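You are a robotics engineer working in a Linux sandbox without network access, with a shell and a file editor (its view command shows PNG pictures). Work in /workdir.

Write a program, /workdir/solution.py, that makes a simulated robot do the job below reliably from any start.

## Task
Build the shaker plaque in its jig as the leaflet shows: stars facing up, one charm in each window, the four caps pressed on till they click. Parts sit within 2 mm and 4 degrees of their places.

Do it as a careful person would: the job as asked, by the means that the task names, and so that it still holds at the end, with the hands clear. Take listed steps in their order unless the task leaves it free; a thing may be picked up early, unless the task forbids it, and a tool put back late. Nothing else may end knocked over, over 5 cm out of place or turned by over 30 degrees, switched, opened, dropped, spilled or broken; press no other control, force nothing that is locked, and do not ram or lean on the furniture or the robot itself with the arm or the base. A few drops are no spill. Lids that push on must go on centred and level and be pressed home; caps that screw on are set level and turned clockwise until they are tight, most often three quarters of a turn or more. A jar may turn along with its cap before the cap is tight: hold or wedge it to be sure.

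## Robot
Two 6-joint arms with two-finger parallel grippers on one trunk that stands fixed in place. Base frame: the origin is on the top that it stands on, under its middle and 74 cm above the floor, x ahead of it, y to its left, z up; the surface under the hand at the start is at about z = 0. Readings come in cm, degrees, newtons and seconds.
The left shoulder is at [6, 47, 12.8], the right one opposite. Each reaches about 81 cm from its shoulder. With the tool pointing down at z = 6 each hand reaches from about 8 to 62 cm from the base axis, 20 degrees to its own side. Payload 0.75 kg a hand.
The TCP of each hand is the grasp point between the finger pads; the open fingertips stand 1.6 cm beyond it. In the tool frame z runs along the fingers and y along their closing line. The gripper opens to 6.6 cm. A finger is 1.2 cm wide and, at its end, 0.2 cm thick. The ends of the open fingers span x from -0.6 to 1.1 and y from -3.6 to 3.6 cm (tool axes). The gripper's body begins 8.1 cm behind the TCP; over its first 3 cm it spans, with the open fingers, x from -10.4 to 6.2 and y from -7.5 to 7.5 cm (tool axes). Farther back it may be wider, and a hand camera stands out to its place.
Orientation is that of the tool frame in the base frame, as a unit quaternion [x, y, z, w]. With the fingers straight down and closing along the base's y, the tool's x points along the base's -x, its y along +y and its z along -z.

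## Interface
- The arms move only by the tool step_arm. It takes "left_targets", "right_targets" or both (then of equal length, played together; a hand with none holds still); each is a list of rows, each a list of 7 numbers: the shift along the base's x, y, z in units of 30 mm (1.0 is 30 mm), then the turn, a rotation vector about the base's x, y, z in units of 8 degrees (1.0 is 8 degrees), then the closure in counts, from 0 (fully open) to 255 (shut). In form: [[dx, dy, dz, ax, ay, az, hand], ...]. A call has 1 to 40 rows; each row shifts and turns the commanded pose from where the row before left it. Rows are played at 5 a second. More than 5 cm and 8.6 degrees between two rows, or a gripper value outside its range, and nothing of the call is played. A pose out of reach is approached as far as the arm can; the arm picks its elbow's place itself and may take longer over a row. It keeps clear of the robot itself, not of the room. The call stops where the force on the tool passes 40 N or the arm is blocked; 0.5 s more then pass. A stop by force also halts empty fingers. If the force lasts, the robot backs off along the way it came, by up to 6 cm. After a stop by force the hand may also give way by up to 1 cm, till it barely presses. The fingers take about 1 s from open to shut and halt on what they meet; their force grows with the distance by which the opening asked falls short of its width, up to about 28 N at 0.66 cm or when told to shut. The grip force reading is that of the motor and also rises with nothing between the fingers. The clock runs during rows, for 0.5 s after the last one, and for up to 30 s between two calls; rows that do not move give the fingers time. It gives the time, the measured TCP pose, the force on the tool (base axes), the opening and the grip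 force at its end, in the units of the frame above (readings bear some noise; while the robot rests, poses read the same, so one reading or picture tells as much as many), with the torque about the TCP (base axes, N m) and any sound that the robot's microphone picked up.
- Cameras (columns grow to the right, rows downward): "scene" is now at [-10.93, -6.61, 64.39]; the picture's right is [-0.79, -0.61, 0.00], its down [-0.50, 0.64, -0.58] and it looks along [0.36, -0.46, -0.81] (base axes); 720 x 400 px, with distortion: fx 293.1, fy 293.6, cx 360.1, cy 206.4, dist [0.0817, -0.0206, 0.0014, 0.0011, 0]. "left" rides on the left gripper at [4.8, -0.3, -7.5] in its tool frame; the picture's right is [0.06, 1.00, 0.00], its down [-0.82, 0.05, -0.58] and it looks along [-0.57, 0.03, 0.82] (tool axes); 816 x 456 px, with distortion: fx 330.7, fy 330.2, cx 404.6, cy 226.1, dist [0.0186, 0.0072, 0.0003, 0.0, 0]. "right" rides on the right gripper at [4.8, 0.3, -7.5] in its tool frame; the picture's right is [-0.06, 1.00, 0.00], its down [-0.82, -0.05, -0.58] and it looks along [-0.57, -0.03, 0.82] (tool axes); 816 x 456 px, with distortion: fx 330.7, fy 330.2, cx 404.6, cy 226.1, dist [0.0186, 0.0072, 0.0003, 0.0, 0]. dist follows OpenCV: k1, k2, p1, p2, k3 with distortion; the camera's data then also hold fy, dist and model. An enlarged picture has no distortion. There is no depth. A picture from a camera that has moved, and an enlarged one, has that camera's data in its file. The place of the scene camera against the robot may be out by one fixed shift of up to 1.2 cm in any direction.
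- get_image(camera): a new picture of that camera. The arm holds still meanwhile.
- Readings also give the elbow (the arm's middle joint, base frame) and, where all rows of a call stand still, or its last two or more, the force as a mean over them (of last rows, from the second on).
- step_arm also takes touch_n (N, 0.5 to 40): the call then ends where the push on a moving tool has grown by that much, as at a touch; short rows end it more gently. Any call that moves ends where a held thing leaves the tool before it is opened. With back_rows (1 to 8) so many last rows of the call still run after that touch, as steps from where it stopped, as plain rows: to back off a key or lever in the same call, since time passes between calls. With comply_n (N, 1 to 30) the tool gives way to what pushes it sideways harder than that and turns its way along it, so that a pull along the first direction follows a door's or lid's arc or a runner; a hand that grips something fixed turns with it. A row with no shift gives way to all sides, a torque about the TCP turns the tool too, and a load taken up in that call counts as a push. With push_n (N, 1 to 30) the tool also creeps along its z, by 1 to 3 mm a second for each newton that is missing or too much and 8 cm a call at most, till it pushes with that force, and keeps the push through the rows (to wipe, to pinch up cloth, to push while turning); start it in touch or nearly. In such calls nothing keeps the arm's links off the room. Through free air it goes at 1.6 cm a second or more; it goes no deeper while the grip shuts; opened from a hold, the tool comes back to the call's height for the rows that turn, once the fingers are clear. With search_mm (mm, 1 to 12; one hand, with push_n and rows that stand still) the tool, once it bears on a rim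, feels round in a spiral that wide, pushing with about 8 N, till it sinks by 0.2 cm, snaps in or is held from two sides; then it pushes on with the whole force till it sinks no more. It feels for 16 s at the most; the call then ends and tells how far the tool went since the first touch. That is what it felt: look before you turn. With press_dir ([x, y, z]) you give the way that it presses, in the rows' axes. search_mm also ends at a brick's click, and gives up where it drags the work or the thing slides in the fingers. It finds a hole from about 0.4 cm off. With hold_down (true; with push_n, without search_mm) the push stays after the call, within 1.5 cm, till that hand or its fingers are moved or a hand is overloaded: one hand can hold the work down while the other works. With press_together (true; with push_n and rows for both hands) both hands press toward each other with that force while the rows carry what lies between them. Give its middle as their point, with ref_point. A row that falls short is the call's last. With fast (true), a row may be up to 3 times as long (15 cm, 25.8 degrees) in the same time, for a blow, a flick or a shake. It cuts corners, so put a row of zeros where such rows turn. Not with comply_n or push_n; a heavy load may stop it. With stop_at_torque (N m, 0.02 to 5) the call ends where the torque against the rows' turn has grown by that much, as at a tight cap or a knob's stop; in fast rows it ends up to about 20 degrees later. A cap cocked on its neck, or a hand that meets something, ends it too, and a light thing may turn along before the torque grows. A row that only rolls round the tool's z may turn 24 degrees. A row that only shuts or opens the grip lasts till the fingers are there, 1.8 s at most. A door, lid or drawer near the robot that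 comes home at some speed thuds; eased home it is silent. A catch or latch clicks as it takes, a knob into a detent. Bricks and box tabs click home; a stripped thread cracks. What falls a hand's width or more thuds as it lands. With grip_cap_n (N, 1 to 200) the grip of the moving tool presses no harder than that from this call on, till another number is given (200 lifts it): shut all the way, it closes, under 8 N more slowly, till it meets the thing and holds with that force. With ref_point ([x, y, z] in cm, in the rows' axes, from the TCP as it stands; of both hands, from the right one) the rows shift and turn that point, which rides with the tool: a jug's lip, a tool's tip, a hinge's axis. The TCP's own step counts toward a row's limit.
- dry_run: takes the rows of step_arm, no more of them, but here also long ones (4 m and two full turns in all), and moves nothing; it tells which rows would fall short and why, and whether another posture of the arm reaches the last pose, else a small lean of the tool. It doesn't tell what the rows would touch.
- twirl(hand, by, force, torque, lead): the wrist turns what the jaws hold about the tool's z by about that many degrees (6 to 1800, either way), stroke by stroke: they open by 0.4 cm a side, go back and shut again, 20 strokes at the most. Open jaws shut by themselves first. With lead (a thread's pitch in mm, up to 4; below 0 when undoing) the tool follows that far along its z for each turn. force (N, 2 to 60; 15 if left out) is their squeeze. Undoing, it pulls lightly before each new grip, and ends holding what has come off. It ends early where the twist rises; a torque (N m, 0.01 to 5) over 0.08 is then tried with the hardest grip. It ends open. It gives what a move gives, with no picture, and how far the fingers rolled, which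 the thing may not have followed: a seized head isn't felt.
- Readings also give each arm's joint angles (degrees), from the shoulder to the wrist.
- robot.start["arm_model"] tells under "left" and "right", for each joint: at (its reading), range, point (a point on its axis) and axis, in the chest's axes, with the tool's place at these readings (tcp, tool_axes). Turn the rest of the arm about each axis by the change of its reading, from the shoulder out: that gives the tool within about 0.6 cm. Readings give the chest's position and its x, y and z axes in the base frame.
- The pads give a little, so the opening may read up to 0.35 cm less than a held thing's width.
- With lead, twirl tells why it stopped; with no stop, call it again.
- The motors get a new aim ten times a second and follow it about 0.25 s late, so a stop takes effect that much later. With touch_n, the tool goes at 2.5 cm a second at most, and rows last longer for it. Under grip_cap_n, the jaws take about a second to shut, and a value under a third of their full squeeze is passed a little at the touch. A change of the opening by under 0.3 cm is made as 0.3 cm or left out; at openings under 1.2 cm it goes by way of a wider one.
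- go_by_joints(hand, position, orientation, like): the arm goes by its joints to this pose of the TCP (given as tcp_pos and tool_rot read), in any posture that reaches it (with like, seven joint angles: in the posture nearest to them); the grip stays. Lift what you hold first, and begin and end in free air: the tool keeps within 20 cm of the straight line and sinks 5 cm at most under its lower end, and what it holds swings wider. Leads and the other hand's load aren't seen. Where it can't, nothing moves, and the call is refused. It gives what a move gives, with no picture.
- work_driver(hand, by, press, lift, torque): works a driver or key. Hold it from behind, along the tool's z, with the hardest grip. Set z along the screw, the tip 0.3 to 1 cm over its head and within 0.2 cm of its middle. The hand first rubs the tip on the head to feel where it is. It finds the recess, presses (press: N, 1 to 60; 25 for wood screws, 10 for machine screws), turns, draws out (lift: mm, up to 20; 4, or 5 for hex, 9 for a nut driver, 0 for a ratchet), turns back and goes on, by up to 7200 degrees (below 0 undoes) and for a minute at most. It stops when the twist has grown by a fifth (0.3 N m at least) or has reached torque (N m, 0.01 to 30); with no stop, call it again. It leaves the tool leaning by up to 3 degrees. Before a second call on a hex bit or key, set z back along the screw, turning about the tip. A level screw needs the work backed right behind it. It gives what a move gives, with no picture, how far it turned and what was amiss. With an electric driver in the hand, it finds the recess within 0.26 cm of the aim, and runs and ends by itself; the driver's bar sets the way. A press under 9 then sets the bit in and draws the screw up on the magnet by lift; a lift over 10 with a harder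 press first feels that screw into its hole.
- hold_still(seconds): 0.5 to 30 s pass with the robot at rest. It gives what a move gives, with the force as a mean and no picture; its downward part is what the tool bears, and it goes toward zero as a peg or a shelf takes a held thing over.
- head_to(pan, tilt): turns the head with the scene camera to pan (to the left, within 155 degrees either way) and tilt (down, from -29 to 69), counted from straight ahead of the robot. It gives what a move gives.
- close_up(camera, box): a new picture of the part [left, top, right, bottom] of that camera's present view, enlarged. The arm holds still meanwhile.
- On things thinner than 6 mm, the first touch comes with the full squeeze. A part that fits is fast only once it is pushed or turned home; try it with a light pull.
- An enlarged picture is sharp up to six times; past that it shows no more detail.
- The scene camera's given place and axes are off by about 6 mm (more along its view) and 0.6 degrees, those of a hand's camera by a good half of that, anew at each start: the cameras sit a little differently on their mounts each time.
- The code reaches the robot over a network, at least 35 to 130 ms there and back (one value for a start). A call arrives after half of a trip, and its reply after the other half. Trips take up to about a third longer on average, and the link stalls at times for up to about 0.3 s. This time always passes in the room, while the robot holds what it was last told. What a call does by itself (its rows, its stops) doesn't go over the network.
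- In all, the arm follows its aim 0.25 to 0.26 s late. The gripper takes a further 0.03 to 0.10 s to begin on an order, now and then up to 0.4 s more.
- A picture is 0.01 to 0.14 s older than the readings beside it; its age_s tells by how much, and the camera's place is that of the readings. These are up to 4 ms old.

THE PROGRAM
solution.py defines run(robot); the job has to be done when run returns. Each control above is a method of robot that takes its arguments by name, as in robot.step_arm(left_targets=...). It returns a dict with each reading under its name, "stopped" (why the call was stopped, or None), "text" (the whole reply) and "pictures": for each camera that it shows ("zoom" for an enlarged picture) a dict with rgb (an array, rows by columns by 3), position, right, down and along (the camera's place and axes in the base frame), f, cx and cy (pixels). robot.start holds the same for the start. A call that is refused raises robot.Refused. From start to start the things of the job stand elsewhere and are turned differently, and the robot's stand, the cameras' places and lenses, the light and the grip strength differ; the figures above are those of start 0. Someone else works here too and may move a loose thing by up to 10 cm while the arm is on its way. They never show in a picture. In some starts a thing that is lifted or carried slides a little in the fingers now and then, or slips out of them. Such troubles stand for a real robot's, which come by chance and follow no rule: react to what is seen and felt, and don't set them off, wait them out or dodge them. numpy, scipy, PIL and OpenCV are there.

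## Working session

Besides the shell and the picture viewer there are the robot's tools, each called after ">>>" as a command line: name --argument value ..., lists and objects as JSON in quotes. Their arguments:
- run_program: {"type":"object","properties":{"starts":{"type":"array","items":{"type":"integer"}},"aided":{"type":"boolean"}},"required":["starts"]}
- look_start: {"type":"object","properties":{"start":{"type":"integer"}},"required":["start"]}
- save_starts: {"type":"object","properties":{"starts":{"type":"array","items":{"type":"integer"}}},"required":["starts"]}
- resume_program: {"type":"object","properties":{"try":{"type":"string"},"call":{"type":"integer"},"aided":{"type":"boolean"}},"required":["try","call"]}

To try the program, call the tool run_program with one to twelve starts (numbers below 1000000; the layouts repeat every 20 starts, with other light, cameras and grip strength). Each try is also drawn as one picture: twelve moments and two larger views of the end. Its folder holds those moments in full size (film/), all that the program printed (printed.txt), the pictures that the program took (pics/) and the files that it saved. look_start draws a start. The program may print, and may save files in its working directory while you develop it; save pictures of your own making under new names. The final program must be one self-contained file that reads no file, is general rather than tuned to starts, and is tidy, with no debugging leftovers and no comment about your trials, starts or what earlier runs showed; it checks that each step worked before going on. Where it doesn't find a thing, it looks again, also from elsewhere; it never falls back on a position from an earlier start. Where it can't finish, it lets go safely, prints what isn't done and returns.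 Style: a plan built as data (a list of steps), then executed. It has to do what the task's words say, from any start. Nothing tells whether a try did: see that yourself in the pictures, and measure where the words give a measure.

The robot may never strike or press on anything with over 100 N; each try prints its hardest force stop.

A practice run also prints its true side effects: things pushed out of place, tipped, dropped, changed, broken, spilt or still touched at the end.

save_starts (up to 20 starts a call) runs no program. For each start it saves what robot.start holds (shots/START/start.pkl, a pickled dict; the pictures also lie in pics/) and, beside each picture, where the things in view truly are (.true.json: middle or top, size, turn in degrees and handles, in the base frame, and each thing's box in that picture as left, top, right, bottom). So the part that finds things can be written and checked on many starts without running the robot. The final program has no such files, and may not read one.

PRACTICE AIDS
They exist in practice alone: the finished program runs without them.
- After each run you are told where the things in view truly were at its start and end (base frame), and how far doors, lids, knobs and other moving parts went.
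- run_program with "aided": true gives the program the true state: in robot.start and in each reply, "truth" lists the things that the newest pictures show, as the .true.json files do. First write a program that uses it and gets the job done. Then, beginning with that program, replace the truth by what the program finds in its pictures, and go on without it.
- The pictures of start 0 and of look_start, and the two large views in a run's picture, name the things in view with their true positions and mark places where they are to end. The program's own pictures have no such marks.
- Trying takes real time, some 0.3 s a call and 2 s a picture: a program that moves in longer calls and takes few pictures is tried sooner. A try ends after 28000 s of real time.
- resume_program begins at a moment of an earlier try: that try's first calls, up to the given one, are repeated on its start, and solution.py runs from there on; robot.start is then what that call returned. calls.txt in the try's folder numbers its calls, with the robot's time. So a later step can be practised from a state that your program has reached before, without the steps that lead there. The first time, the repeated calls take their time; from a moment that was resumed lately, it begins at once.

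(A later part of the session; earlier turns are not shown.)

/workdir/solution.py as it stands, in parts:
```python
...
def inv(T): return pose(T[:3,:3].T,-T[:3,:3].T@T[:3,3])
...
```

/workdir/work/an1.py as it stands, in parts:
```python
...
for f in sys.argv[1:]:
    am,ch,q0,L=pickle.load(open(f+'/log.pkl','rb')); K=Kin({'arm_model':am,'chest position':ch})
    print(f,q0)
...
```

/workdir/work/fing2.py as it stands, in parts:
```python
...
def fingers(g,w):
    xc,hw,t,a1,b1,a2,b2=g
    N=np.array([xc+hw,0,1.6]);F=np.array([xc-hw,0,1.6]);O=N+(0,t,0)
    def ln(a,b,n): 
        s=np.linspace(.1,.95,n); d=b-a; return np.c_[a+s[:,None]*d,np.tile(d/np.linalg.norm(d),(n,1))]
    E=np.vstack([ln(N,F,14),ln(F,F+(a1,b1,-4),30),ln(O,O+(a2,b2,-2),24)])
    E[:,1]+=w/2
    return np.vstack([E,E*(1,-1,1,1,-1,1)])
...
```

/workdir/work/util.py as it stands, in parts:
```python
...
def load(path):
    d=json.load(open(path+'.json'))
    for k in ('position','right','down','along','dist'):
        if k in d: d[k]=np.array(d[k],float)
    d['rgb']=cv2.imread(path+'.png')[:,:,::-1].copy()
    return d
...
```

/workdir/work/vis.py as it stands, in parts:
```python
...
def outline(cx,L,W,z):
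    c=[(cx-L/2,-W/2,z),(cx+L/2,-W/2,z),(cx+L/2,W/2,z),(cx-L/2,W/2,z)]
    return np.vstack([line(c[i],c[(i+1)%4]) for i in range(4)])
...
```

View /workdir/work/a.png

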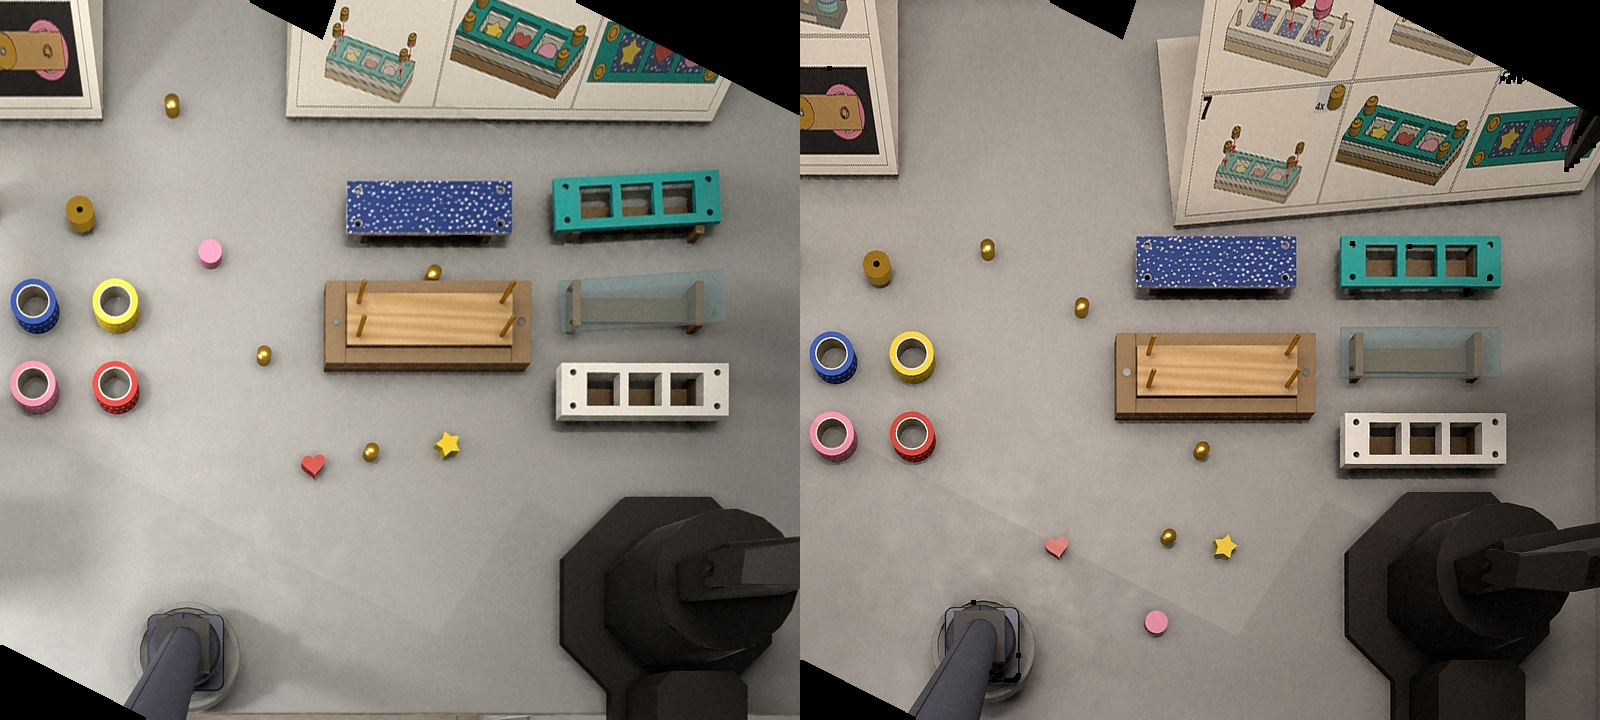

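```bash
cd /workdir; cat > work/col.py <<'EOF'
import sys,json; sys.path.insert(0,'work')
from util import *
np.set_printoptions(precision=2,suppress=True,linewidth=200)
S={}
for s in range(20):
  for cam in ('scene','right'):
    p=load(f'shots/{s}/pics/000_{cam}'); im=np.log(p['rgb'].astype(float)+8)
    for t in json.load(open(f'shots/{s}/pics/000_{cam}.true.json'))['things']:
        if 'box' not in t: continue
        l,tp,r,b=t['box']; n=t['name']
        if l<10 or tp<10 or r>im.shape[1]-10 or b>im.shape[0]-10 or 'leaflet' in n: continue
        ring=im[max(tp-25,0):b+25,max(l-25,0):r+25].reshape(-1,3); ch=ring-ring.mean(1,keepdims=True)
        g=ring[(np.linalg.norm(ch,axis=1)<.2)&(ring[:,1]>4.3)]
        if len(g)<200: continue
        bg=np.median(g,0)
        k=.35 if 'frame' not in n else .12
        box=im[int(tp+(b-tp)*k):int(b-(b-tp)*k)+1,int(l+(r-l)*k):int(r-(r-l)*k)+1].reshape(-1,3)-bg
        if np.median(box[:,1])<-1 and 'heart' not in n and 'frame' not in n: continue
        if 'spacer' in n: box=box[box[:,1]>np.percentile(box[:,1],80)]
        if 'teal front' in n: box=box[(box[:,1]-box[:,0])>np.percentile(box[:,1]-box[:,0],75)]
        c=np.median(box,0); S.setdefault(n,[]).append([c[0]-c[1],c[2]-c[1],c[1]])
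        S.setdefault('bg',[]).append([bg[0]-bg[1],bg[2]-bg[1],bg[1]])
for n,v in S.items():
    if len(v)>5: print(f'{n:22s}',len(v),*np.percentile(v,[3,15,50,85,97],axis=0).T)
EOF
python3 work/col.py
```

```text
starry backing board   38 [-0.28 -0.23 -0.19 -0.16 -0.15] [0.43 0.44 0.5  0.53 0.56] [-0.68 -0.64 -0.59 -0.53 -0.51]
bg                     347 [-0.06 -0.    0.03  0.06  0.08] [-0.11 -0.08 -0.05 -0.02  0.02] [4.73 4.88 5.09 5.25 5.35]
thick spacer frame     20 [-0.    0.01  0.02  0.02  0.03] [-0.02 -0.02 -0.01  0.    0.01] [0.36 0.41 0.53 0.56 0.61]
clear pane             31 [-0.08 -0.03 -0.02  0.01  0.01] [-0.1  -0.09 -0.06 -0.03  0.02] [-0.23 -0.2  -0.15 -0.11 -0.07]
teal front frame       40 [-1.13 -1.01 -0.93 -0.79 -0.73] [-0.01 -0.01  0.    0.01  0.01] [-0.06 -0.01  0.05  0.08  0.1 ]
yellow star charm      24 [0.   0.04 0.1  0.13 0.14] [-1.21 -1.14 -0.88 -0.69 -0.59] [0.2  0.21 0.23 0.26 0.27]
red heart charm        21 [0.45 0.56 0.71 0.84 0.92] [-0.05 -0.04 -0.03 -0.02 -0.01] [-0.79 -0.7  -0.56 -0.39 -0.18]
pink disc charm        26 [0.19 0.31 0.39 0.43 0.44] [0.17 0.18 0.19 0.2  0.2 ] [-0.09 -0.08 -0.05 -0.02  0.  ]
brass press cap        100 [0.1  0.11 0.14 0.17 0.19] [-0.76 -0.65 -0.49 -0.4  -0.34] [-0.26 -0.19 -0.06  0.07  0.19]
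plaque back            13 [0.16 0.16 0.18 0.19 0.19] [-0.32 -0.31 -0.3  -0.24 -0.23] [0.07 0.08 0.1  0.14 0.22]
orange dotty washi roll 6 [0.01 0.02 0.04 0.05 0.05] [-0.07 -0.06 -0.05 -0.04 -0.03] [-0.51 -0.51 -0.49 -0.46 -0.44]
```

```bash
mkdir -p /workdir/src && cd /workdir && cat > src/1_geometry.py <<'EOF'
"""Builds the shaker plaque in its jig with the right arm.

The head camera finds the parts. The hand camera calibrates the arm against the jig, measures each
part before it is gripped and again in the fingers, and checks it once it is placed.
Lengths are in cm, angles in degrees, forces in N. Poses are 4 x 4 matrices.
"""
from dataclasses import dataclass

import cv2
import numpy as np
from scipy.optimize import least_squares
from scipy.spatial.transform import Rotation


class Setback(Exception):
    """A step did not work out."""


# ---------------------------------------------------------------- poses

def pose(rotation=np.eye(3), position=(0, 0, 0)):
    T = np.eye(4)
    T[:3, :3], T[:3, 3] = rotation, position
    return T


def shift(x=0.0, y=0.0, z=0.0):
    return pose(position=(x, y, z))


def turn(vector):
    return pose(cv2.Rodrigues(np.radians(np.asarray(vector, float)))[0])


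def twist(six):
    """The pose made of a shift and a rotation vector."""
    return shift(*six[:3]) @ turn(six[3:6])


def flat(x, y, z, yaw):
    return twist((x, y, z, 0, 0, yaw))


def inverse(T):
    return pose(T[:3, :3].T, -T[:3, :3].T @ T[:3, 3])


def apply(T, points):
    return np.asarray(points, float) @ T[:3, :3].T + T[:3, 3]


def gap(A, B=np.eye(4)):
    """The shift and the rotation vector that lead from B to A, in the axes that both are given in."""
    rotation = Rotation.from_matrix(A[:3, :3] @ B[:3, :3].T)
    return np.r_[A[:3, 3] - B[:3, 3], rotation.as_rotvec(degrees=True)]


def unit(vectors):
    return vectors / (np.linalg.norm(vectors, axis=-1, keepdims=True) + 1e-12)


def squared_up(matrix):
    u, _, vt = np.linalg.svd(np.asarray(matrix, float))
    return u @ vt


def wrap(angle, period=360.0):
    return (angle + period / 2) % period - period / 2


def yaw_of(T):
    return np.degrees(np.arctan2(T[1, 0], T[0, 0]))


def tilt_of(T):
    return np.degrees(np.arccos(np.clip(T[2, 2], -1, 1)))


def distance(A, B):
    """How far two poses are apart, seen from above."""
    return np.linalg.norm(A[:2, 3] - B[:2, 3])


def heading(yaw):
    return np.array([np.cos(np.radians(yaw)), np.sin(np.radians(yaw)), 0.0])


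FLIP = turn((0, 180, 0))


def pointing_down(position, yaw, lean=0.0):
    """A hand pose whose camera looks along yaw; lean swings the fingertips that way too."""
    return flat(*position, yaw) @ turn((0, -lean, 0)) @ FLIP


# ---------------------------------------------------------------- shapes
# An edge sample is a row of a point, the edge's direction, a direction into the thing,
# and the change of log colour that is expected on the way in (zeros where any will do).

ANY = (0, 0, 0)
LIGHTER = (1, 1, 1)
YELLOWER = (0.5, 0.5, -1)
UP = np.array([0.0, 0.0, 1.0])


def chain_edges(corners, step, change, inward=None, closed=True):
    """Samples along a polyline; the thing lies to its left unless inward gives the direction."""
    corners = np.vstack([corners, corners[:1]]) if closed else np.asarray(corners, float)
    sides = np.diff(corners, axis=0)
    run = np.r_[0, np.cumsum(np.linalg.norm(sides, axis=1))]
    count = max(int(run[-1] / step), 4)
    at = (np.arange(count) + 0.5) * run[-1] / count
    side = np.searchsorted(run, at) - 1
    along = unit(sides[side])
    points = corners[side] + along * (at - run[side])[:, None]
    into = np.cross(UP, along) if inward is None else np.broadcast_to(inward, points.shape)
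    return np.c_[points, along, into, np.tile(change, (count, 1))]


def raised(outline, z):
    return np.c_[outline, np.full(len(outline), z)]


def rectangle(length, width, x=0.0):
    return np.array([(-1, -1), (1, -1), (1, 1), (-1, 1)]) * (length / 2, width / 2) + (x, 0)


def circle(radius, centre=(0, 0), count=32):
    angles = np.arange(count) * 2 * np.pi / count
    return radius * np.c_[np.cos(angles), np.sin(angles)] + centre


def star_outline(outer=1.25, inner=0.69):
    return np.array([(inner if i % 2 else outer) * heading(90 + 36 * i)[:2] for i in range(10)])


def heart_outline(width=2.3):
    t = -np.linspace(0, 2 * np.pi, 64, endpoint=False)
    y = 13 * np.cos(t) - 5 * np.cos(2 * t) - 2 * np.cos(3 * t) - np.cos(4 * t)
    return np.c_[16 * np.sin(t) ** 3, y - (y.max() + y.min()) / 2] * width / 32


def turned_edges(profile, centre, eye, step, change):
    """The silhouette of an upright convex body of revolution with these (radius, z) rings."""
    points = np.vstack([raised(circle(radius, centre), z) for radius, z in profile])
    middle = points.mean(0)
    along = unit(middle - eye)
    across = unit(np.cross(along, (0.01, 0.02, 1)))
    rays = points - eye
    seen = np.c_[rays @ across, rays @ np.cross(along, across)] / (rays @ along)[:, None]
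    hull = points[cv2.convexHull(seen.astype(np.float32) * 1000, returnPoints=False)[:, 0]]
    edges = chain_edges(hull, step, change)
    edges[:, 6:9] = unit(middle - edges[:, :3])
    return edges


def unhidden(edges, eye, low, high):
    """The samples that a box between the corners low and high does not hide from the eye."""
    rays = eye - edges[:, :3] + 1e-9
    a, b = (np.array(low) - edges[:, :3]) / rays, (np.array(high) - edges[:, :3]) / rays
    enter, leave = np.minimum(a, b).max(1), np.maximum(a, b).min(1)
    return edges[(leave <= np.maximum(enter, 0)) | (enter >= 1)]


@dataclass(eq=False)
class Part:
    """A flat part. Its origin is the middle of its underside."""
    name: str
    outline: np.ndarray
    height: float
    symmetry: float             # the least turn that leaves it looking the same; 0 if round
    hue: float                  # direction of its (red - green, blue - green) log colour
    change: tuple               # log colour step from the table onto it
    openings: tuple = ()
    profile: tuple = ()         # (radius, z) rings, for a body of revolution
    plain_walls: bool = False   # its walls lack the colour of its top

    @property
    def radius(self):
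        return np.linalg.norm(self.outline, axis=1).max()

    @property
    def is_layer(self):
        return self.radius > 5

    def corners(self):
        return np.vstack([raised(self.outline, 0), raised(self.outline, self.height)])

    def edges(self, eye):
        if self.profile:
            return turned_edges(self.profile, (0, 0), eye, 0.04, self.change)
        step = 0.15 if self.is_layer else 0.05
        top = chain_edges(raised(self.outline, self.height), step, self.change)
        inner = [chain_edges(raised(o[::-1], self.height), 0.08, ANY) for o in self.openings]
        if self.plain_walls:
            return np.vstack([top] + inner)
        facing = ((eye - top[:, :3]) * top[:, 6:9]).sum(1) < 0
        foot = top[facing]
        foot[:, 2], foot[:, 6:9] = 0, UP
        top[facing, 9:] = ANY
        return np.vstack([top if self.height > 0.35 else top[~facing], foot] + inner)


POSTS = np.array([(-6.9, -1.6), (-6.9, 1.6), (6.9, -1.6), (6.9, 1.6)])
POST_RADIUS, POST_TIP_RADIUS, POST_TAPER, POST_TOP = 0.22, 0.125, 0.2, 4.7
JIG_TOP, BACK_TOP = 1.4, 1.8
REST_TOP = 1.4
WINDOW = 3.2

PLATE = rectangle(16, 5)
JIG_OUTLINE = rectangle(20, 8)
HOLES = tuple(circle(0.3, post) for post in POSTS)
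WINDOWS = tuple(rectangle(WINDOW, WINDOW, x) for x in (-4, 0, 4))

JIG = Part("jig", JIG_OUTLINE, JIG_TOP, 180, -58, YELLOWER)
BOARD = Part("starry board", PLATE, 0.3, 180, 112, (-0.6, -0.4, 1),
             tuple(circle(0.375, post) for post in POSTS), plain_walls=True)
SPACER = Part("spacer frame", PLATE, 1.0, 180, 0, ANY, HOLES + WINDOWS)
PANE = Part("clear pane", PLATE, 0.3, 180, 160, (-1, 0.5, 0.5), HOLES)
FRONT = Part("teal front frame", PLATE, 0.4, 180, 180, (-1, 0.5, 0.5), HOLES + WINDOWS)
STAR = Part("star charm", star_outline(), 0.9, 72, -84, YELLOWER)
HEART = Part("heart charm", heart_outline(), 0.9, 360, -3, (1, -0.5, -0.5))
DISC = Part("disc charm", circle(1.15, count=48), 0.9, 0, 26, (0.7, -1, 0.3))
CAP = Part("cap", circle(0.7), 1.3, 0, -74, YELLOWER, profile=((0.7, 0), (0.7, 1.0), (0.42, 1.3)))

LAYERS = (BOARD, SPACER, PANE, FRONT)


def seat_height(layer):
    """The height of a layer's underside in the finished plaque."""
    return BACK_TOP + sum(below.height for below in LAYERS[:LAYERS.index(layer)])


def jig_edges(eye, stack_top):
    screws = [chain_edges(raised(circle(0.4, (x, 0)), JIG_TOP + 0.02), 0.1, (-0.5, -0.5, 1))
              for x in (-9.05, 9.05)]
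    edges = np.vstack([chain_edges(raised(JIG_OUTLINE, JIG_TOP), 0.15, ANY)] + screws)
    rim = chain_edges(raised(JIG_OUTLINE, JIG_TOP), 0.15, YELLOWER)
    away = ((eye - rim[:, :3]) * rim[:, 6:9]).sum(1) > 0
    edges[:len(rim)][away] = rim[away]
    return unhidden(edges, eye, (-8.15, -2.65, 0), (8.15, 2.65, stack_top))


def post_edges(eye, stack_top, posts=POSTS):
    profile = ((POST_RADIUS, stack_top), (POST_RADIUS, POST_TOP - POST_TAPER), (POST_TIP_RADIUS, POST_TOP))
    edges = [turned_edges(profile, post, eye, 0.06, ANY) for post in posts]
    if stack_top == BACK_TOP:
        edges.append(chain_edges(raised(PLATE, BACK_TOP), 0.15, LIGHTER))
    return np.vstack(edges)


# The hand's frame has the tool's axes and its origin midway between the ends of the fingers.
FINGER_HULLS = (
    np.array([(0.5, 0, 0), (-0.5, 0, 0), (0.5, 0.2, 0), (-0.5, 0.2, 0),
              (1.45, 2.5, -5), (1.45, 0.55, -5), (-2.5, 0.55, -5), (-2.5, 2.5, -5)]),
    np.array([(x + 0.85, y, z - 6.0) for x, z in circle(1.35, count=12) for y in (0.6, 3.3)]),
)


def finger_edges(eye, opening):
    near, far = np.array([0.49, 0, 0]), np.array([-0.49, 0, 0])
    outer = near + (0, 0.195, 0)
    lines = ((near, far, (0, 1, 0)), (far, far + (-1.577, 0.459, -4), (0, 1, 0)),
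             (outer, outer + (0.382, 0.916, -2), (-1, -1, 0)))
    edges = np.vstack([chain_edges([a, b], 0.06, (-1, -1, -1), inward, closed=False)[1:-1]
                       for a, b, inward in lines])
    edges[:, 1] += opening / 2
    return np.vstack([edges, edges * np.r_[np.tile((1, -1, 1), 3), 1, 1, 1]])


EOF
cat > src/2_vision.py <<'EOF'
# ---------------------------------------------------------------- pictures

def camera_pose(picture):
    axes = np.stack([picture["right"], picture["down"], picture["along"]], 1)
    return pose(squared_up(axes), picture["position"])


class View:
    """A picture with its lens and the pose of its camera."""

    def __init__(self, picture, camera):
        self.pose = camera
        self.image = cv2.GaussianBlur(np.asarray(picture["rgb"], np.float32), (0, 0), 0.6)
        self.size = np.array(self.image.shape[1::-1])
        self.focal = np.array([picture["f"], picture.get("fy", picture["f"])])
        self.centre = np.array([picture["cx"], picture["cy"]])
        self.distortion = np.array(picture.get("dist", np.zeros(5)), float)
        self.clear = np.ones(self.image.shape[:2], np.uint8)

    @property
    def eye(self):
        return self.pose[:3, 3]

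    def pixels(self, points):
        local = apply(inverse(self.pose), points)
        depth = np.maximum(local[..., 2], 0.3)
        x, y = local[..., 0] / depth, local[..., 1] / depth
        k1, k2, p1, p2, k3 = self.distortion
        r2 = np.minimum(x * x + y * y, 2.5)
        gain = 1 + r2 * (k1 + r2 * (k2 + r2 * k3))
        bent = [x * gain + 2 * p1 * x * y + p2 * (r2 + 2 * x * x),
                y * gain + 2 * p2 * x * y + p1 * (r2 + 2 * y * y)]
        return np.stack(bent, -1) * self.focal + self.centre

    def shows(self, pixels, margin=3):
        inside = ((pixels >= margin) & (pixels < self.size - 1 - margin)).all(-1)
        index = np.round(pixels[inside]).astype(int)
        inside[inside] = self.clear[index[:, 1], index[:, 0]] > 0
        return inside

    def cover(self, points, margin=0.0):
        """Leaves out the part of the picture that the convex hull of these points takes up."""
        pixels = np.clip(self.pixels(points), -5000, 5000)
        hull = cv2.convexHull(np.round(pixels).astype(np.int32))
        cv2.fillConvexPoly(self.clear, hull, 0)
        width = round(2 * margin * self.focal[0] / np.linalg.norm(points[0] - self.eye))
        cv2.polylines(self.clear, [hull], True, 0, max(width, 1))

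    def box(self, points, widest=6.0):
        """The part of the picture to enlarge so as to see these points."""
        pixels = self.pixels(points)
        low, high = np.maximum(pixels.min(0), 0), np.minimum(pixels.max(0), self.size)
        half = self.size * np.clip(((high - low) / self.size).max(), 1 / widest, 1) / 2
        middle = np.clip((low + high) / 2, half, self.size - half)
        return [int(v) for v in np.r_[middle - half, middle + half]]

    def white(self):
        """The log colour of the grey table."""
        logs = np.log(self.image[::4, ::4][self.clear[::4, ::4] > 0] + 8)
        logs = logs[logs[:, 1] > np.percentile(logs[:, 1], 25)]
        tints = logs - logs[:, 1:2]
        grey = np.zeros(3)
        for limit in (0.25, 0.12, 0.06):
            near = np.linalg.norm(tints - grey, axis=1) < limit
            if near.sum() > 20:
                grey = np.median(tints[near], axis=0)
        return grey + np.median(logs[near, 1] if near.any() else logs[:, 1])


# ---------------------------------------------------------------- fitting shapes to edges

NO_EDGE = 1e3


def find_edges(view, pixels, normals, changes, reach):
    """For each sample, how far along its normal the three strongest fitting edges lie."""
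    steps = np.arange(-reach - 2, reach + 2.01, 0.5)
    tangents = normals[:, ::-1] * (1, -1)
    profile = 0
    for side in (-1.5, -0.5, 0.5, 1.5):
        at = ((pixels + side * tangents)[:, None] + steps[:, None] * normals[:, None]).astype(np.float32)
        profile += cv2.remap(view.image, at[..., 0], at[..., 1], cv2.INTER_LINEAR,
                             borderMode=cv2.BORDER_REPLICATE) / 4
    slope = np.linalg.norm(profile[:, 5:-1] - profile[:, 1:-5], axis=2) / 2
    logs = np.log(profile + 8)
    expected = np.einsum("nsc,nc->ns", logs[:, 7:-1] - logs[:, 1:-7], changes)
    fitting = (expected > 0.012) | ~changes.any(1)[:, None]
    before, here, after = slope[:, :-2], slope[:, 1:-1], slope[:, 2:]
    peaks = np.where((here > before) & (here >= after) & (here > 1.8) & fitting, here, 0)
    peaks[peaks < 0.25 * peaks.max(1, keepdims=True)] = 0
    offsets = steps[4:-4] + 0.25 * (before - after) / np.minimum(before - 2 * here + after, -1e-6)
    best = np.argsort(-peaks, axis=1)[:, :3]
    return np.where(np.take_along_axis(peaks, best, 1) > 0, np.take_along_axis(offsets, best, 1), NO_EDGE)


@dataclass
class Match:
    """One body's edge samples in one view, and the edges found near them."""
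    view: View
    body: int
    points: np.ndarray
    pixels: np.ndarray
    normals: np.ndarray
    offsets: np.ndarray
    reach: float
    scale: float    # pixels per cm


def match_edges(view, body, edges_of, T, reach):
    edges = edges_of(apply(inverse(T), view.eye))
    pixels = view.pixels(apply(T, edges[:, :3]))
    shown = view.shows(pixels)
    edges, pixels = edges[shown], pixels[shown]
    if len(edges) == 0:
        return None
    along, inward = (view.pixels(apply(T, edges[:, :3] + 0.01 * edges[:, i:i + 3])) - pixels for i in (3, 6))
    normals = unit(along[:, ::-1] * (1, -1))
    normals *= np.where((normals * inward).sum(1) < 0, -1, 1)[:, None]
    scale = view.focal[0] / np.median(apply(inverse(view.pose) @ T, edges[:, :3])[:, 2])
    reach = float(np.clip(reach * scale, 2, 60))
    offsets = find_edges(view, pixels, normals, edges[:, 9:], reach)
    return Match(view, body, edges[:, :3], pixels, normals, offsets, reach, scale)


@dataclass
class Fit:
    values: np.ndarray
    poses: list
    agreement: np.ndarray   # for each body, the share of its samples that lie on an edge
    information: np.ndarray


def fit_edges(views, shapes, place, spread, reaches, start=None):
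    """Finds the values, zero on average with this spread, at which place() puts the shapes on edges."""
    prior = np.diag(1 / np.square(spread))
    values = np.zeros(len(spread)) if start is None else np.array(start, float)
    for reach in reaches:
        matches = [match_edges(view, body, shape, T, reach)
                   for body, (shape, T) in enumerate(zip(shapes, place(values))) for view in views]
        matches = [m for m in matches if m]
        if not matches:
            return Fit(values, place(values), np.zeros(len(shapes)), prior)

        def drift(trial):
            poses = place(trial)
            return np.concatenate([((m.view.pixels(apply(poses[m.body], m.points)) - m.pixels)
                                    * m.normals).sum(1) for m in matches])

        def each(field):
            return np.concatenate([np.full(len(m.points), getattr(m, field)) for m in matches])

        slopes = np.stack([drift(values + step) / 1e-3 for step in np.eye(len(values)) * 1e-3], 1)
        offsets = np.vstack([m.offsets for m in matches])
        change = np.zeros(len(values))
        for share in np.geomspace(0.6, 0.2, 6):
            misses = (slopes @ change)[:, None] - offsets
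            miss = np.take_along_axis(misses, np.abs(misses).argmin(1)[:, None], 1)[:, 0]
            width = np.maximum(share * each("reach"), 0.6)
            weight = 1 / (1 + (miss / width) ** 2) ** 2 / (3 * width) ** 2
            information = (slopes.T * weight) @ slopes + prior
            change -= np.linalg.solve(information, slopes.T @ (weight * miss) + prior @ (values + change))
        values = values + change
    on_edge = np.abs(miss) < np.maximum(1.0, 0.025 * each("scale"))
    counts = [each("body") == body for body in range(len(shapes))]
    agreement = np.array([on_edge[c].sum() / max(c.sum(), 25) for c in counts])
    return Fit(values, place(values), agreement, information)


def fit_pose(views, shape, guess, spread, reaches, starts=(None,)):
    """The best fit of one shape near a guessed pose; spread and starts are in the shape's axes."""
    fits = [fit_edges(views, [shape], lambda v: [guess @ twist(v)], spread, reaches, start) for start in starts]
    return max(fits, key=lambda fit: fit.agreement[0])


# ---------------------------------------------------------------- finding parts by colour

def ramp(values, low, high):
    return np.clip((values - low) / (high - low), 0, 1)


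class Chart:
    """Views redrawn from above on a level plane, as log colours against the table's."""

    def __init__(self, views, low, high, z, scale, white=None):
        self.low, self.z, self.scale, self.eye = np.array(low, float), z, scale, views[0].eye
        xs, ys = (np.arange(a, b, 1 / scale) for a, b in zip(low, high))
        grid = np.stack([*np.meshgrid(xs, ys), np.full((len(ys), len(xs)), z)], -1)
        logs = np.zeros(grid.shape, np.float32)
        self.seen = np.zeros(grid.shape[:2], bool)
        for view in views:
            pixels = view.pixels(grid).astype(np.float32)
            fresh = view.shows(pixels, 1) & ~self.seen
            colours = np.log(cv2.remap(view.image, pixels[..., 0], pixels[..., 1], cv2.INTER_LINEAR) + 8)
            logs[fresh] = (colours - (view.white() if white is None else white))[fresh]
            self.seen |= fresh
        self.light = logs[..., 1]
        self.red, self.blue = logs[..., 0] - self.light, logs[..., 2] - self.light
        self.vividness = np.hypot(self.red, self.blue)

    def cells(self, points):
        return (np.asarray(points)[..., :2] - self.low) * self.scale

    def fill(self, outline):
        """A mask of the cells within an outline."""
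        mask = np.zeros(self.seen.shape, np.uint8)
        cv2.fillPoly(mask, [np.round(self.cells(outline) * 16).astype(np.int32)], 1, shift=4)
        return mask > 0

    def shadow(self, points):
        """A mask of the cells in which the convex hull of these points shows."""
        rays = points - self.eye
        landed = self.eye + rays * ((self.z - self.eye[2]) / rays[:, 2:])
        return self.fill(cv2.convexHull(landed[:, :2].astype(np.float32))[:, 0])

    def likeness(self, part):
        """How much each cell has the colour of a part, from 0 to 1."""
        if part is SPACER:
            return ramp(self.light, -0.2, 0.6) * ramp(self.vividness, 0.2, 0.1)
        if part is PANE:
            return ramp(0.4 * self.blue - self.red, -0.03, 0.11) * ramp(self.vividness, 0.35, 0.2)
        off = np.abs(wrap(np.degrees(np.arctan2(self.blue, self.red)) - part.hue))
        faint, vivid = (0.25, 0.45) if part in (STAR, FRONT) else (0.12, 0.26)
        spread = {BOARD: 25, FRONT: 20, HEART: 12, DISC: 13, STAR: 10, CAP: 11, JIG: 14}[part]
        return ramp(off, 1.6 * spread, 0.8 * spread) * ramp(self.vividness, faint, vivid)

    def stencil(self, part, yaw, slant):
        """Weights that sum to 1 over a part's silhouette and to -1 over a border round it."""
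        border = 0.8 if part.is_layer else 0.45
        half = int((part.radius + border + np.linalg.norm(slant)) * self.scale) + 1
        mask = np.zeros((2 * half + 1,) * 2, np.uint8)

        def draw(outline, offset, value):
            corners = (outline @ flat(0, 0, 0, yaw)[:2, :2].T + offset) * self.scale + half
            cv2.fillPoly(mask, [np.round(corners * 16).astype(np.int32)], value, shift=4)

        for share in np.linspace(0.2 if part.profile else 0, 1, 6):
            draw(part.outline * (1 - 0.45 / (part.radius * self.scale)), slant * share, 1)
        for opening in part.openings:
            draw(opening, 0, 0)
        width = 2 * round(border * self.scale) + 1
        around = cv2.dilate(mask, cv2.getStructuringElement(cv2.MORPH_ELLIPSE, (width, width))) - mask
        return (mask / mask.sum() - around / around.sum()).astype(np.float32)

    def find(self, part, yaws=None, count=1, ignore=None):
        """The best (score, pose) matches of a part whose top lies in the chart's plane."""
        likeness = self.likeness(part).astype(np.float32)
        seen = self.seen if ignore is None else self.seen & ~ignore
        likeness[~seen] = 0
        if yaws is None:
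            yaws = np.arange(0, max(part.symmetry, 1), 3 if part.is_layer else 8)
        middle = self.low + np.array(self.seen.shape[::-1]) / (2 * self.scale)
        slant = (self.eye[:2] - middle) * part.height / (self.eye[2] - self.z + part.height)
        scores = np.array([cv2.filter2D(likeness, -1, self.stencil(part, yaw, slant),
                                        borderType=cv2.BORDER_CONSTANT) for yaw in yaws])
        best, found = scores.max(0), []
        for _ in range(count):
            row, column = np.unravel_index(best.argmax(), best.shape)
            x, y = self.low + np.array([column, row]) / self.scale
            yaw = yaws[scores[:, row, column].argmax()]
            found.append((float(best[row, column]), flat(x, y, self.z - part.height, yaw)))
            cv2.circle(best, (int(column), int(row)), int(1.5 * min(part.radius, 2) * self.scale), -1, -1)
        return found


EOF
cat > src/3_arm.py <<'EOF'
# ---------------------------------------------------------------- the arm

JOINTS = [0, 1, 3, 4, 5, 6]     # waist, shoulder, elbow, forearm roll, wrist pitch, wrist roll
CAMERA_MOUNT = twist((4.795, 0.288, -7.491, -26.875, -28.52, 90.212))
HAND_IN_TOOL = shift(0.33, 0, 1.6)
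FULL_OPENING = 6.6
SAG = np.array([0, 0.5, -0.2, 0, 0.7, 0])
RUN_UP = np.array([0.8, 1.9, 1.3, 1.4, -3.2, 1.2])
ERROR_SPREAD = np.r_[0.6, 0.6, 0.5, 0.5, 0.5, 0.5, np.full(6, 2.5), 0.12, 0.12, 0.12, 0.5, 0.5, 0.5]


class Kinematics:
    def __init__(self, start, side):
        model, chest = start["arm_model"][side], np.array(start["chest position"])
        self.points = np.array(model["point"])[JOINTS] + chest
        self.axes = unit(np.array(model["axis"])[JOINTS])
        self.home = np.array(model["at"])[JOINTS]
        self.low, self.high = np.array(model["range"])[JOINTS].T
        self.tool = pose(squared_up(model["tool_axes"]).T, model["tcp"] + chest)
        self.shoulder = self.points[1]

    def chain(self, joints):
        T, points, axes = np.eye(4), [], []
        for point, axis, angle in zip(self.points, self.axes, joints - self.home):
            points.append(apply(T, point))
            axes.append(T[:3, :3] @ axis)
            T = T @ shift(*point) @ turn(axis * angle) @ shift(*-point)
        return np.array(points), np.array(axes), T @ self.tool

    def forward(self, joints):
        return self.chain(joints)[2]

    def solve(self, target, joints):
        joints = np.array(joints, float)
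        for _ in range(40):
            points, axes, tool = self.chain(joints)
            slopes = np.vstack([np.radians(np.cross(axes, tool[:3, 3] - points)).T, axes.T])
            step = np.linalg.solve(slopes.T @ slopes + 1e-4 * np.eye(6), slopes.T @ gap(target, tool))
            joints += step * min(1, 12 / (np.abs(step).max() + 1e-9))
            if np.abs(step).max() < 1e-3:
                break
        return joints

    def bearing(self, position):
        x, y = position[:2] - self.shoulder[:2]
        return np.degrees(np.arctan2(y, x))


class Arm:
    """Moves the hand to true poses: it corrects for the readings' errors and for the joints' lag."""

    def __init__(self, robot, side):
        self.robot, self.side = robot, side
        self.kinematics = Kinematics(robot.start, side)
        self.errors = np.zeros(18)      # pose of the arm's foot, joint offsets, pose of the camera
        self.hand_in_camera = inverse(CAMERA_MOUNT) @ HAND_IN_TOOL
        self.camera_biases = []
        self.sightings = []
        self.lag = -SAG
        self.closure = 0.0
        self.sounds = []
        self.read(robot.start)
        self.aim = self.joints + self.lag

    def read(self, reply):
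        side = self.side
        self.reply = reply
        self.tool = pose(Rotation.from_quat(reply[side + "_tool_rot"]).as_matrix(), reply[side + "_tcp_pos"])
        self.joints = self.kinematics.solve(self.tool, np.array(reply[side + "_joint angles"])[JOINTS])
        self.opening = reply[side + "_gripper_width"]
        self.squeeze = reply[side + "_grasp_force"]
        self.force = np.array(reply[side + "_ft_force"])

    # -- the calibrated model

    def camera_at(self, joints, errors=None):
        errors = self.errors if errors is None else errors
        foot = shift(*self.kinematics.shoulder)
        return (foot @ twist(errors[:6]) @ inverse(foot) @ self.kinematics.forward(joints + errors[6:12])
                @ CAMERA_MOUNT @ twist(errors[12:]))

    def hand_at(self, joints):
        return self.camera_at(joints) @ self.hand_in_camera

    @property
    def hand(self):
        return self.hand_at(self.joints)

    @property
    def goal(self):
        """Where the hand was last sent."""
        return self.hand_at(self.aim - self.lag)

    def yaw_at(self, hand):
        """The hand's yaw, counted so that the wrist does not pass its stop."""
        bearing = self.kinematics.bearing(hand[:3, 3])
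        return bearing + wrap(np.degrees(np.arctan2(-hand[0, 1], hand[1, 1])) - bearing)

    def joints_for(self, hand, near=None):
        if near is None:
            bearing = self.kinematics.bearing(hand[:3, 3])
            near = np.array([bearing, 5, 100, 0, 70, bearing - self.yaw_at(hand)])
            near[[0, 5]] *= self.kinematics.axes[0, 2], 1
        foot = shift(*self.kinematics.shoulder)
        tool = (foot @ inverse(twist(self.errors[:6])) @ inverse(foot) @ hand
                @ inverse(CAMERA_MOUNT @ twist(self.errors[12:]) @ self.hand_in_camera))
        return self.kinematics.solve(tool, near + self.errors[6:12]) - self.errors[6:12]

    def reaches(self, hand):
        joints = self.joints_for(hand)
        within = (joints > self.kinematics.low + 6).all() and (joints < self.kinematics.high - 6).all()
        return within and joints[2] > 32 and joints[4] > 12 and np.abs(gap(self.hand_at(joints), hand)).max() < 0.05

    def calibrate(self, joints, seen, known, information):
        """Takes in that a thing whose pose is known was seen at another pose from these joint angles."""
        doubt = np.linalg.inv(information) + np.diag(np.square([0.015] * 3 + [0.05] * 3))
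        weights = np.linalg.cholesky(np.linalg.inv(doubt)).T
        self.sightings.append((joints, inverse(self.camera_at(joints)) @ seen, known, weights))
        mount = gap(inverse(CAMERA_MOUNT) @ HAND_IN_TOOL @ inverse(self.hand_in_camera))

        def misfit(errors):
            misses = [w @ gap(inverse(T) @ self.camera_at(q, errors) @ local) for q, local, T, w in self.sightings]
            return np.concatenate(misses + [(errors - np.r_[np.zeros(12), mount]) / ERROR_SPREAD])

        self.errors = least_squares(misfit, self.errors, loss="soft_l1", f_scale=2, diff_step=None).x

    # -- moving

    def play(self, aims, closures=None, **options):
        """Sends joint aims as rows. Returns why the arm stopped early, if it did."""
        closures = [self.closure] * len(aims) if closures is None else closures
        tools = [self.kinematics.forward(aim) for aim in [self.aim, *aims]]
        rows = [[float(v) for v in np.r_[gap(b, a) / (3, 3, 3, 8, 8, 8), closure]]
                for a, b, closure in zip(tools, tools[1:], closures)]
        self.closure = closures[-1]
        for first in range(0, len(rows), 40):
            self.read(self.robot.step_arm(**{self.side + "_targets": rows[first:first + 40]}, **options))
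            if self.reply["stopped"]:
                self.aim = self.joints + self.lag
                return self.reply["stopped"]
        self.aim = np.array(aims[-1])
        return None

    def way(self, start, end, speed, spin=35.0):
        """Hand poses, a row apart, along a straight line with a gentle start and stop."""
        yaws = self.yaw_at(start), self.yaw_at(end)
        leans = [gap(inverse(pointing_down(T[:3, 3], yaw)) @ T)[3:] for T, yaw in zip((start, end), yaws)]
        seconds = max(np.linalg.norm(end[:3, 3] - start[:3, 3]) / speed,
                      (abs(yaws[1] - yaws[0]) + np.linalg.norm(leans[1] - leans[0])) / spin)
        count = int(seconds * 5 * 1.25) + 2
        pace = np.minimum(np.minimum(np.arange(count) + 0.5, np.arange(count)[::-1] + 0.5), max(count / 6, 0.5))
        return [pointing_down(start[:3, 3] + t * (end[:3, 3] - start[:3, 3]), yaws[0] + t * (yaws[1] - yaws[0]))
                @ turn(leans[0] + t * (leans[1] - leans[0])) for t in np.cumsum(pace) / pace.sum()]

    def move(self, *targets, speed=12.0, rest=2):
        joints, start, aims = self.aim - self.lag, self.goal, []
        for target in targets:
            for hand in self.way(start, target, speed):
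                joints = self.joints_for(hand, joints)
                aims.append(joints + self.lag)
            start = target
        stopped = self.play(aims + aims[-1:] * rest)
        if stopped:
            raise Setback(f"the arm stopped on its way ({stopped})")

    def travel(self, target, height, speed=12.0):
        """Goes to a pose, crossing the table no lower than this height."""
        start, stops = self.goal, []
        if distance(start, target) > 1.5 or abs(self.yaw_at(start) - self.yaw_at(target)) > 10:
            stops = [shift(z=height - T[2, 3]) @ T for T in (start, target) if T[2, 3] < height - 0.2]
        self.move(*stops, target, speed=speed)

    def settle(self, target, tolerance, span=0.0, tries=14):
        """Brings the hand onto a pose in free air, and returns how far off it stays, seen from above.

        The joints stick, so each try comes in from the same side, from above, and corrects the lag
        of the one before. With a span, points that far along the hand's x have to be right too.
        """
        probes = np.array([(-span, 0, 0), (span, 0, 0)])
        joints = self.joints_for(target, self.joints)
        shares = np.r_[0.5, 1, 1, np.linspace(0.88, 0, 8), 0, 0]
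        for attempt in range(tries):
            stopped = self.play([joints + self.lag - RUN_UP * share for share in shares])
            if stopped:
                raise Setback(f"the arm stopped while lining up ({stopped})")
            misses = apply(self.hand, probes) - apply(target, probes)
            off = np.linalg.norm(misses[:, :2], axis=1).max()
            if off < tolerance * (1 + attempt / tries) and np.abs(misses[:, 2]).max() < 0.17:
                break
            self.lag = self.lag + (joints - self.joints) * max(1 / (1 + attempt), 0.4)
        return off

    def sink(self, depth):
        """Lowers the hand by the shoulder alone, so that the other joints stay where they stick."""
        step = np.eye(6)[1] * depth / -self.shoulder_slope()[2]
        count = max(int(abs(depth) / 0.08), 2)
        return self.play([self.aim + step * share for share in np.r_[np.arange(1, count + 1) / count, 1]])

    def shoulder_slope(self, joints=None):
        joints = self.joints if joints is None else joints
        return gap(self.hand_at(joints + np.eye(6)[1]), self.hand_at(joints))

    def set_opening(self, opening, rows=3):
        closure = 255 * (1 - np.clip(opening, 0, FULL_OPENING) / FULL_OPENING)
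        closures = list(np.linspace(self.closure, closure, rows + 1)[1:]) + [closure]
        self.play([self.aim] * len(closures), closures)

    # -- looking

    def view(self, picture, with_fingers=False):
        tool = camera_pose(picture) @ inverse(CAMERA_MOUNT)
        self.camera_biases.append(gap(self.tool, tool))
        bias = np.median(self.camera_biases, axis=0)
        tool = pose(turn(bias[3:])[:3, :3] @ tool[:3, :3], tool[:3, 3] + bias[:3])
        joints = self.kinematics.solve(tool, self.joints)
        view = View(picture, self.camera_at(joints))
        view.joints, view.hand = joints, self.hand_at(joints)
        if not with_fingers:
            for hull in FINGER_HULLS:
                for side in (1, -1):
                    view.cover(apply(view.hand, (hull + (0, self.opening / 2, 0)) * (1, side, 1)), 0.06)
        return view

    def look(self, with_fingers=False):
        return self.view(self.robot.get_image(camera=self.side)["pictures"][self.side], with_fingers)

    def zoom(self, wide, points, with_fingers=False):
        picture = self.robot.close_up(camera=self.side, box=wide.box(points))["pictures"]["zoom"]
        return self.view(picture, with_fingers)


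EOF
```

```text
(no output)
```

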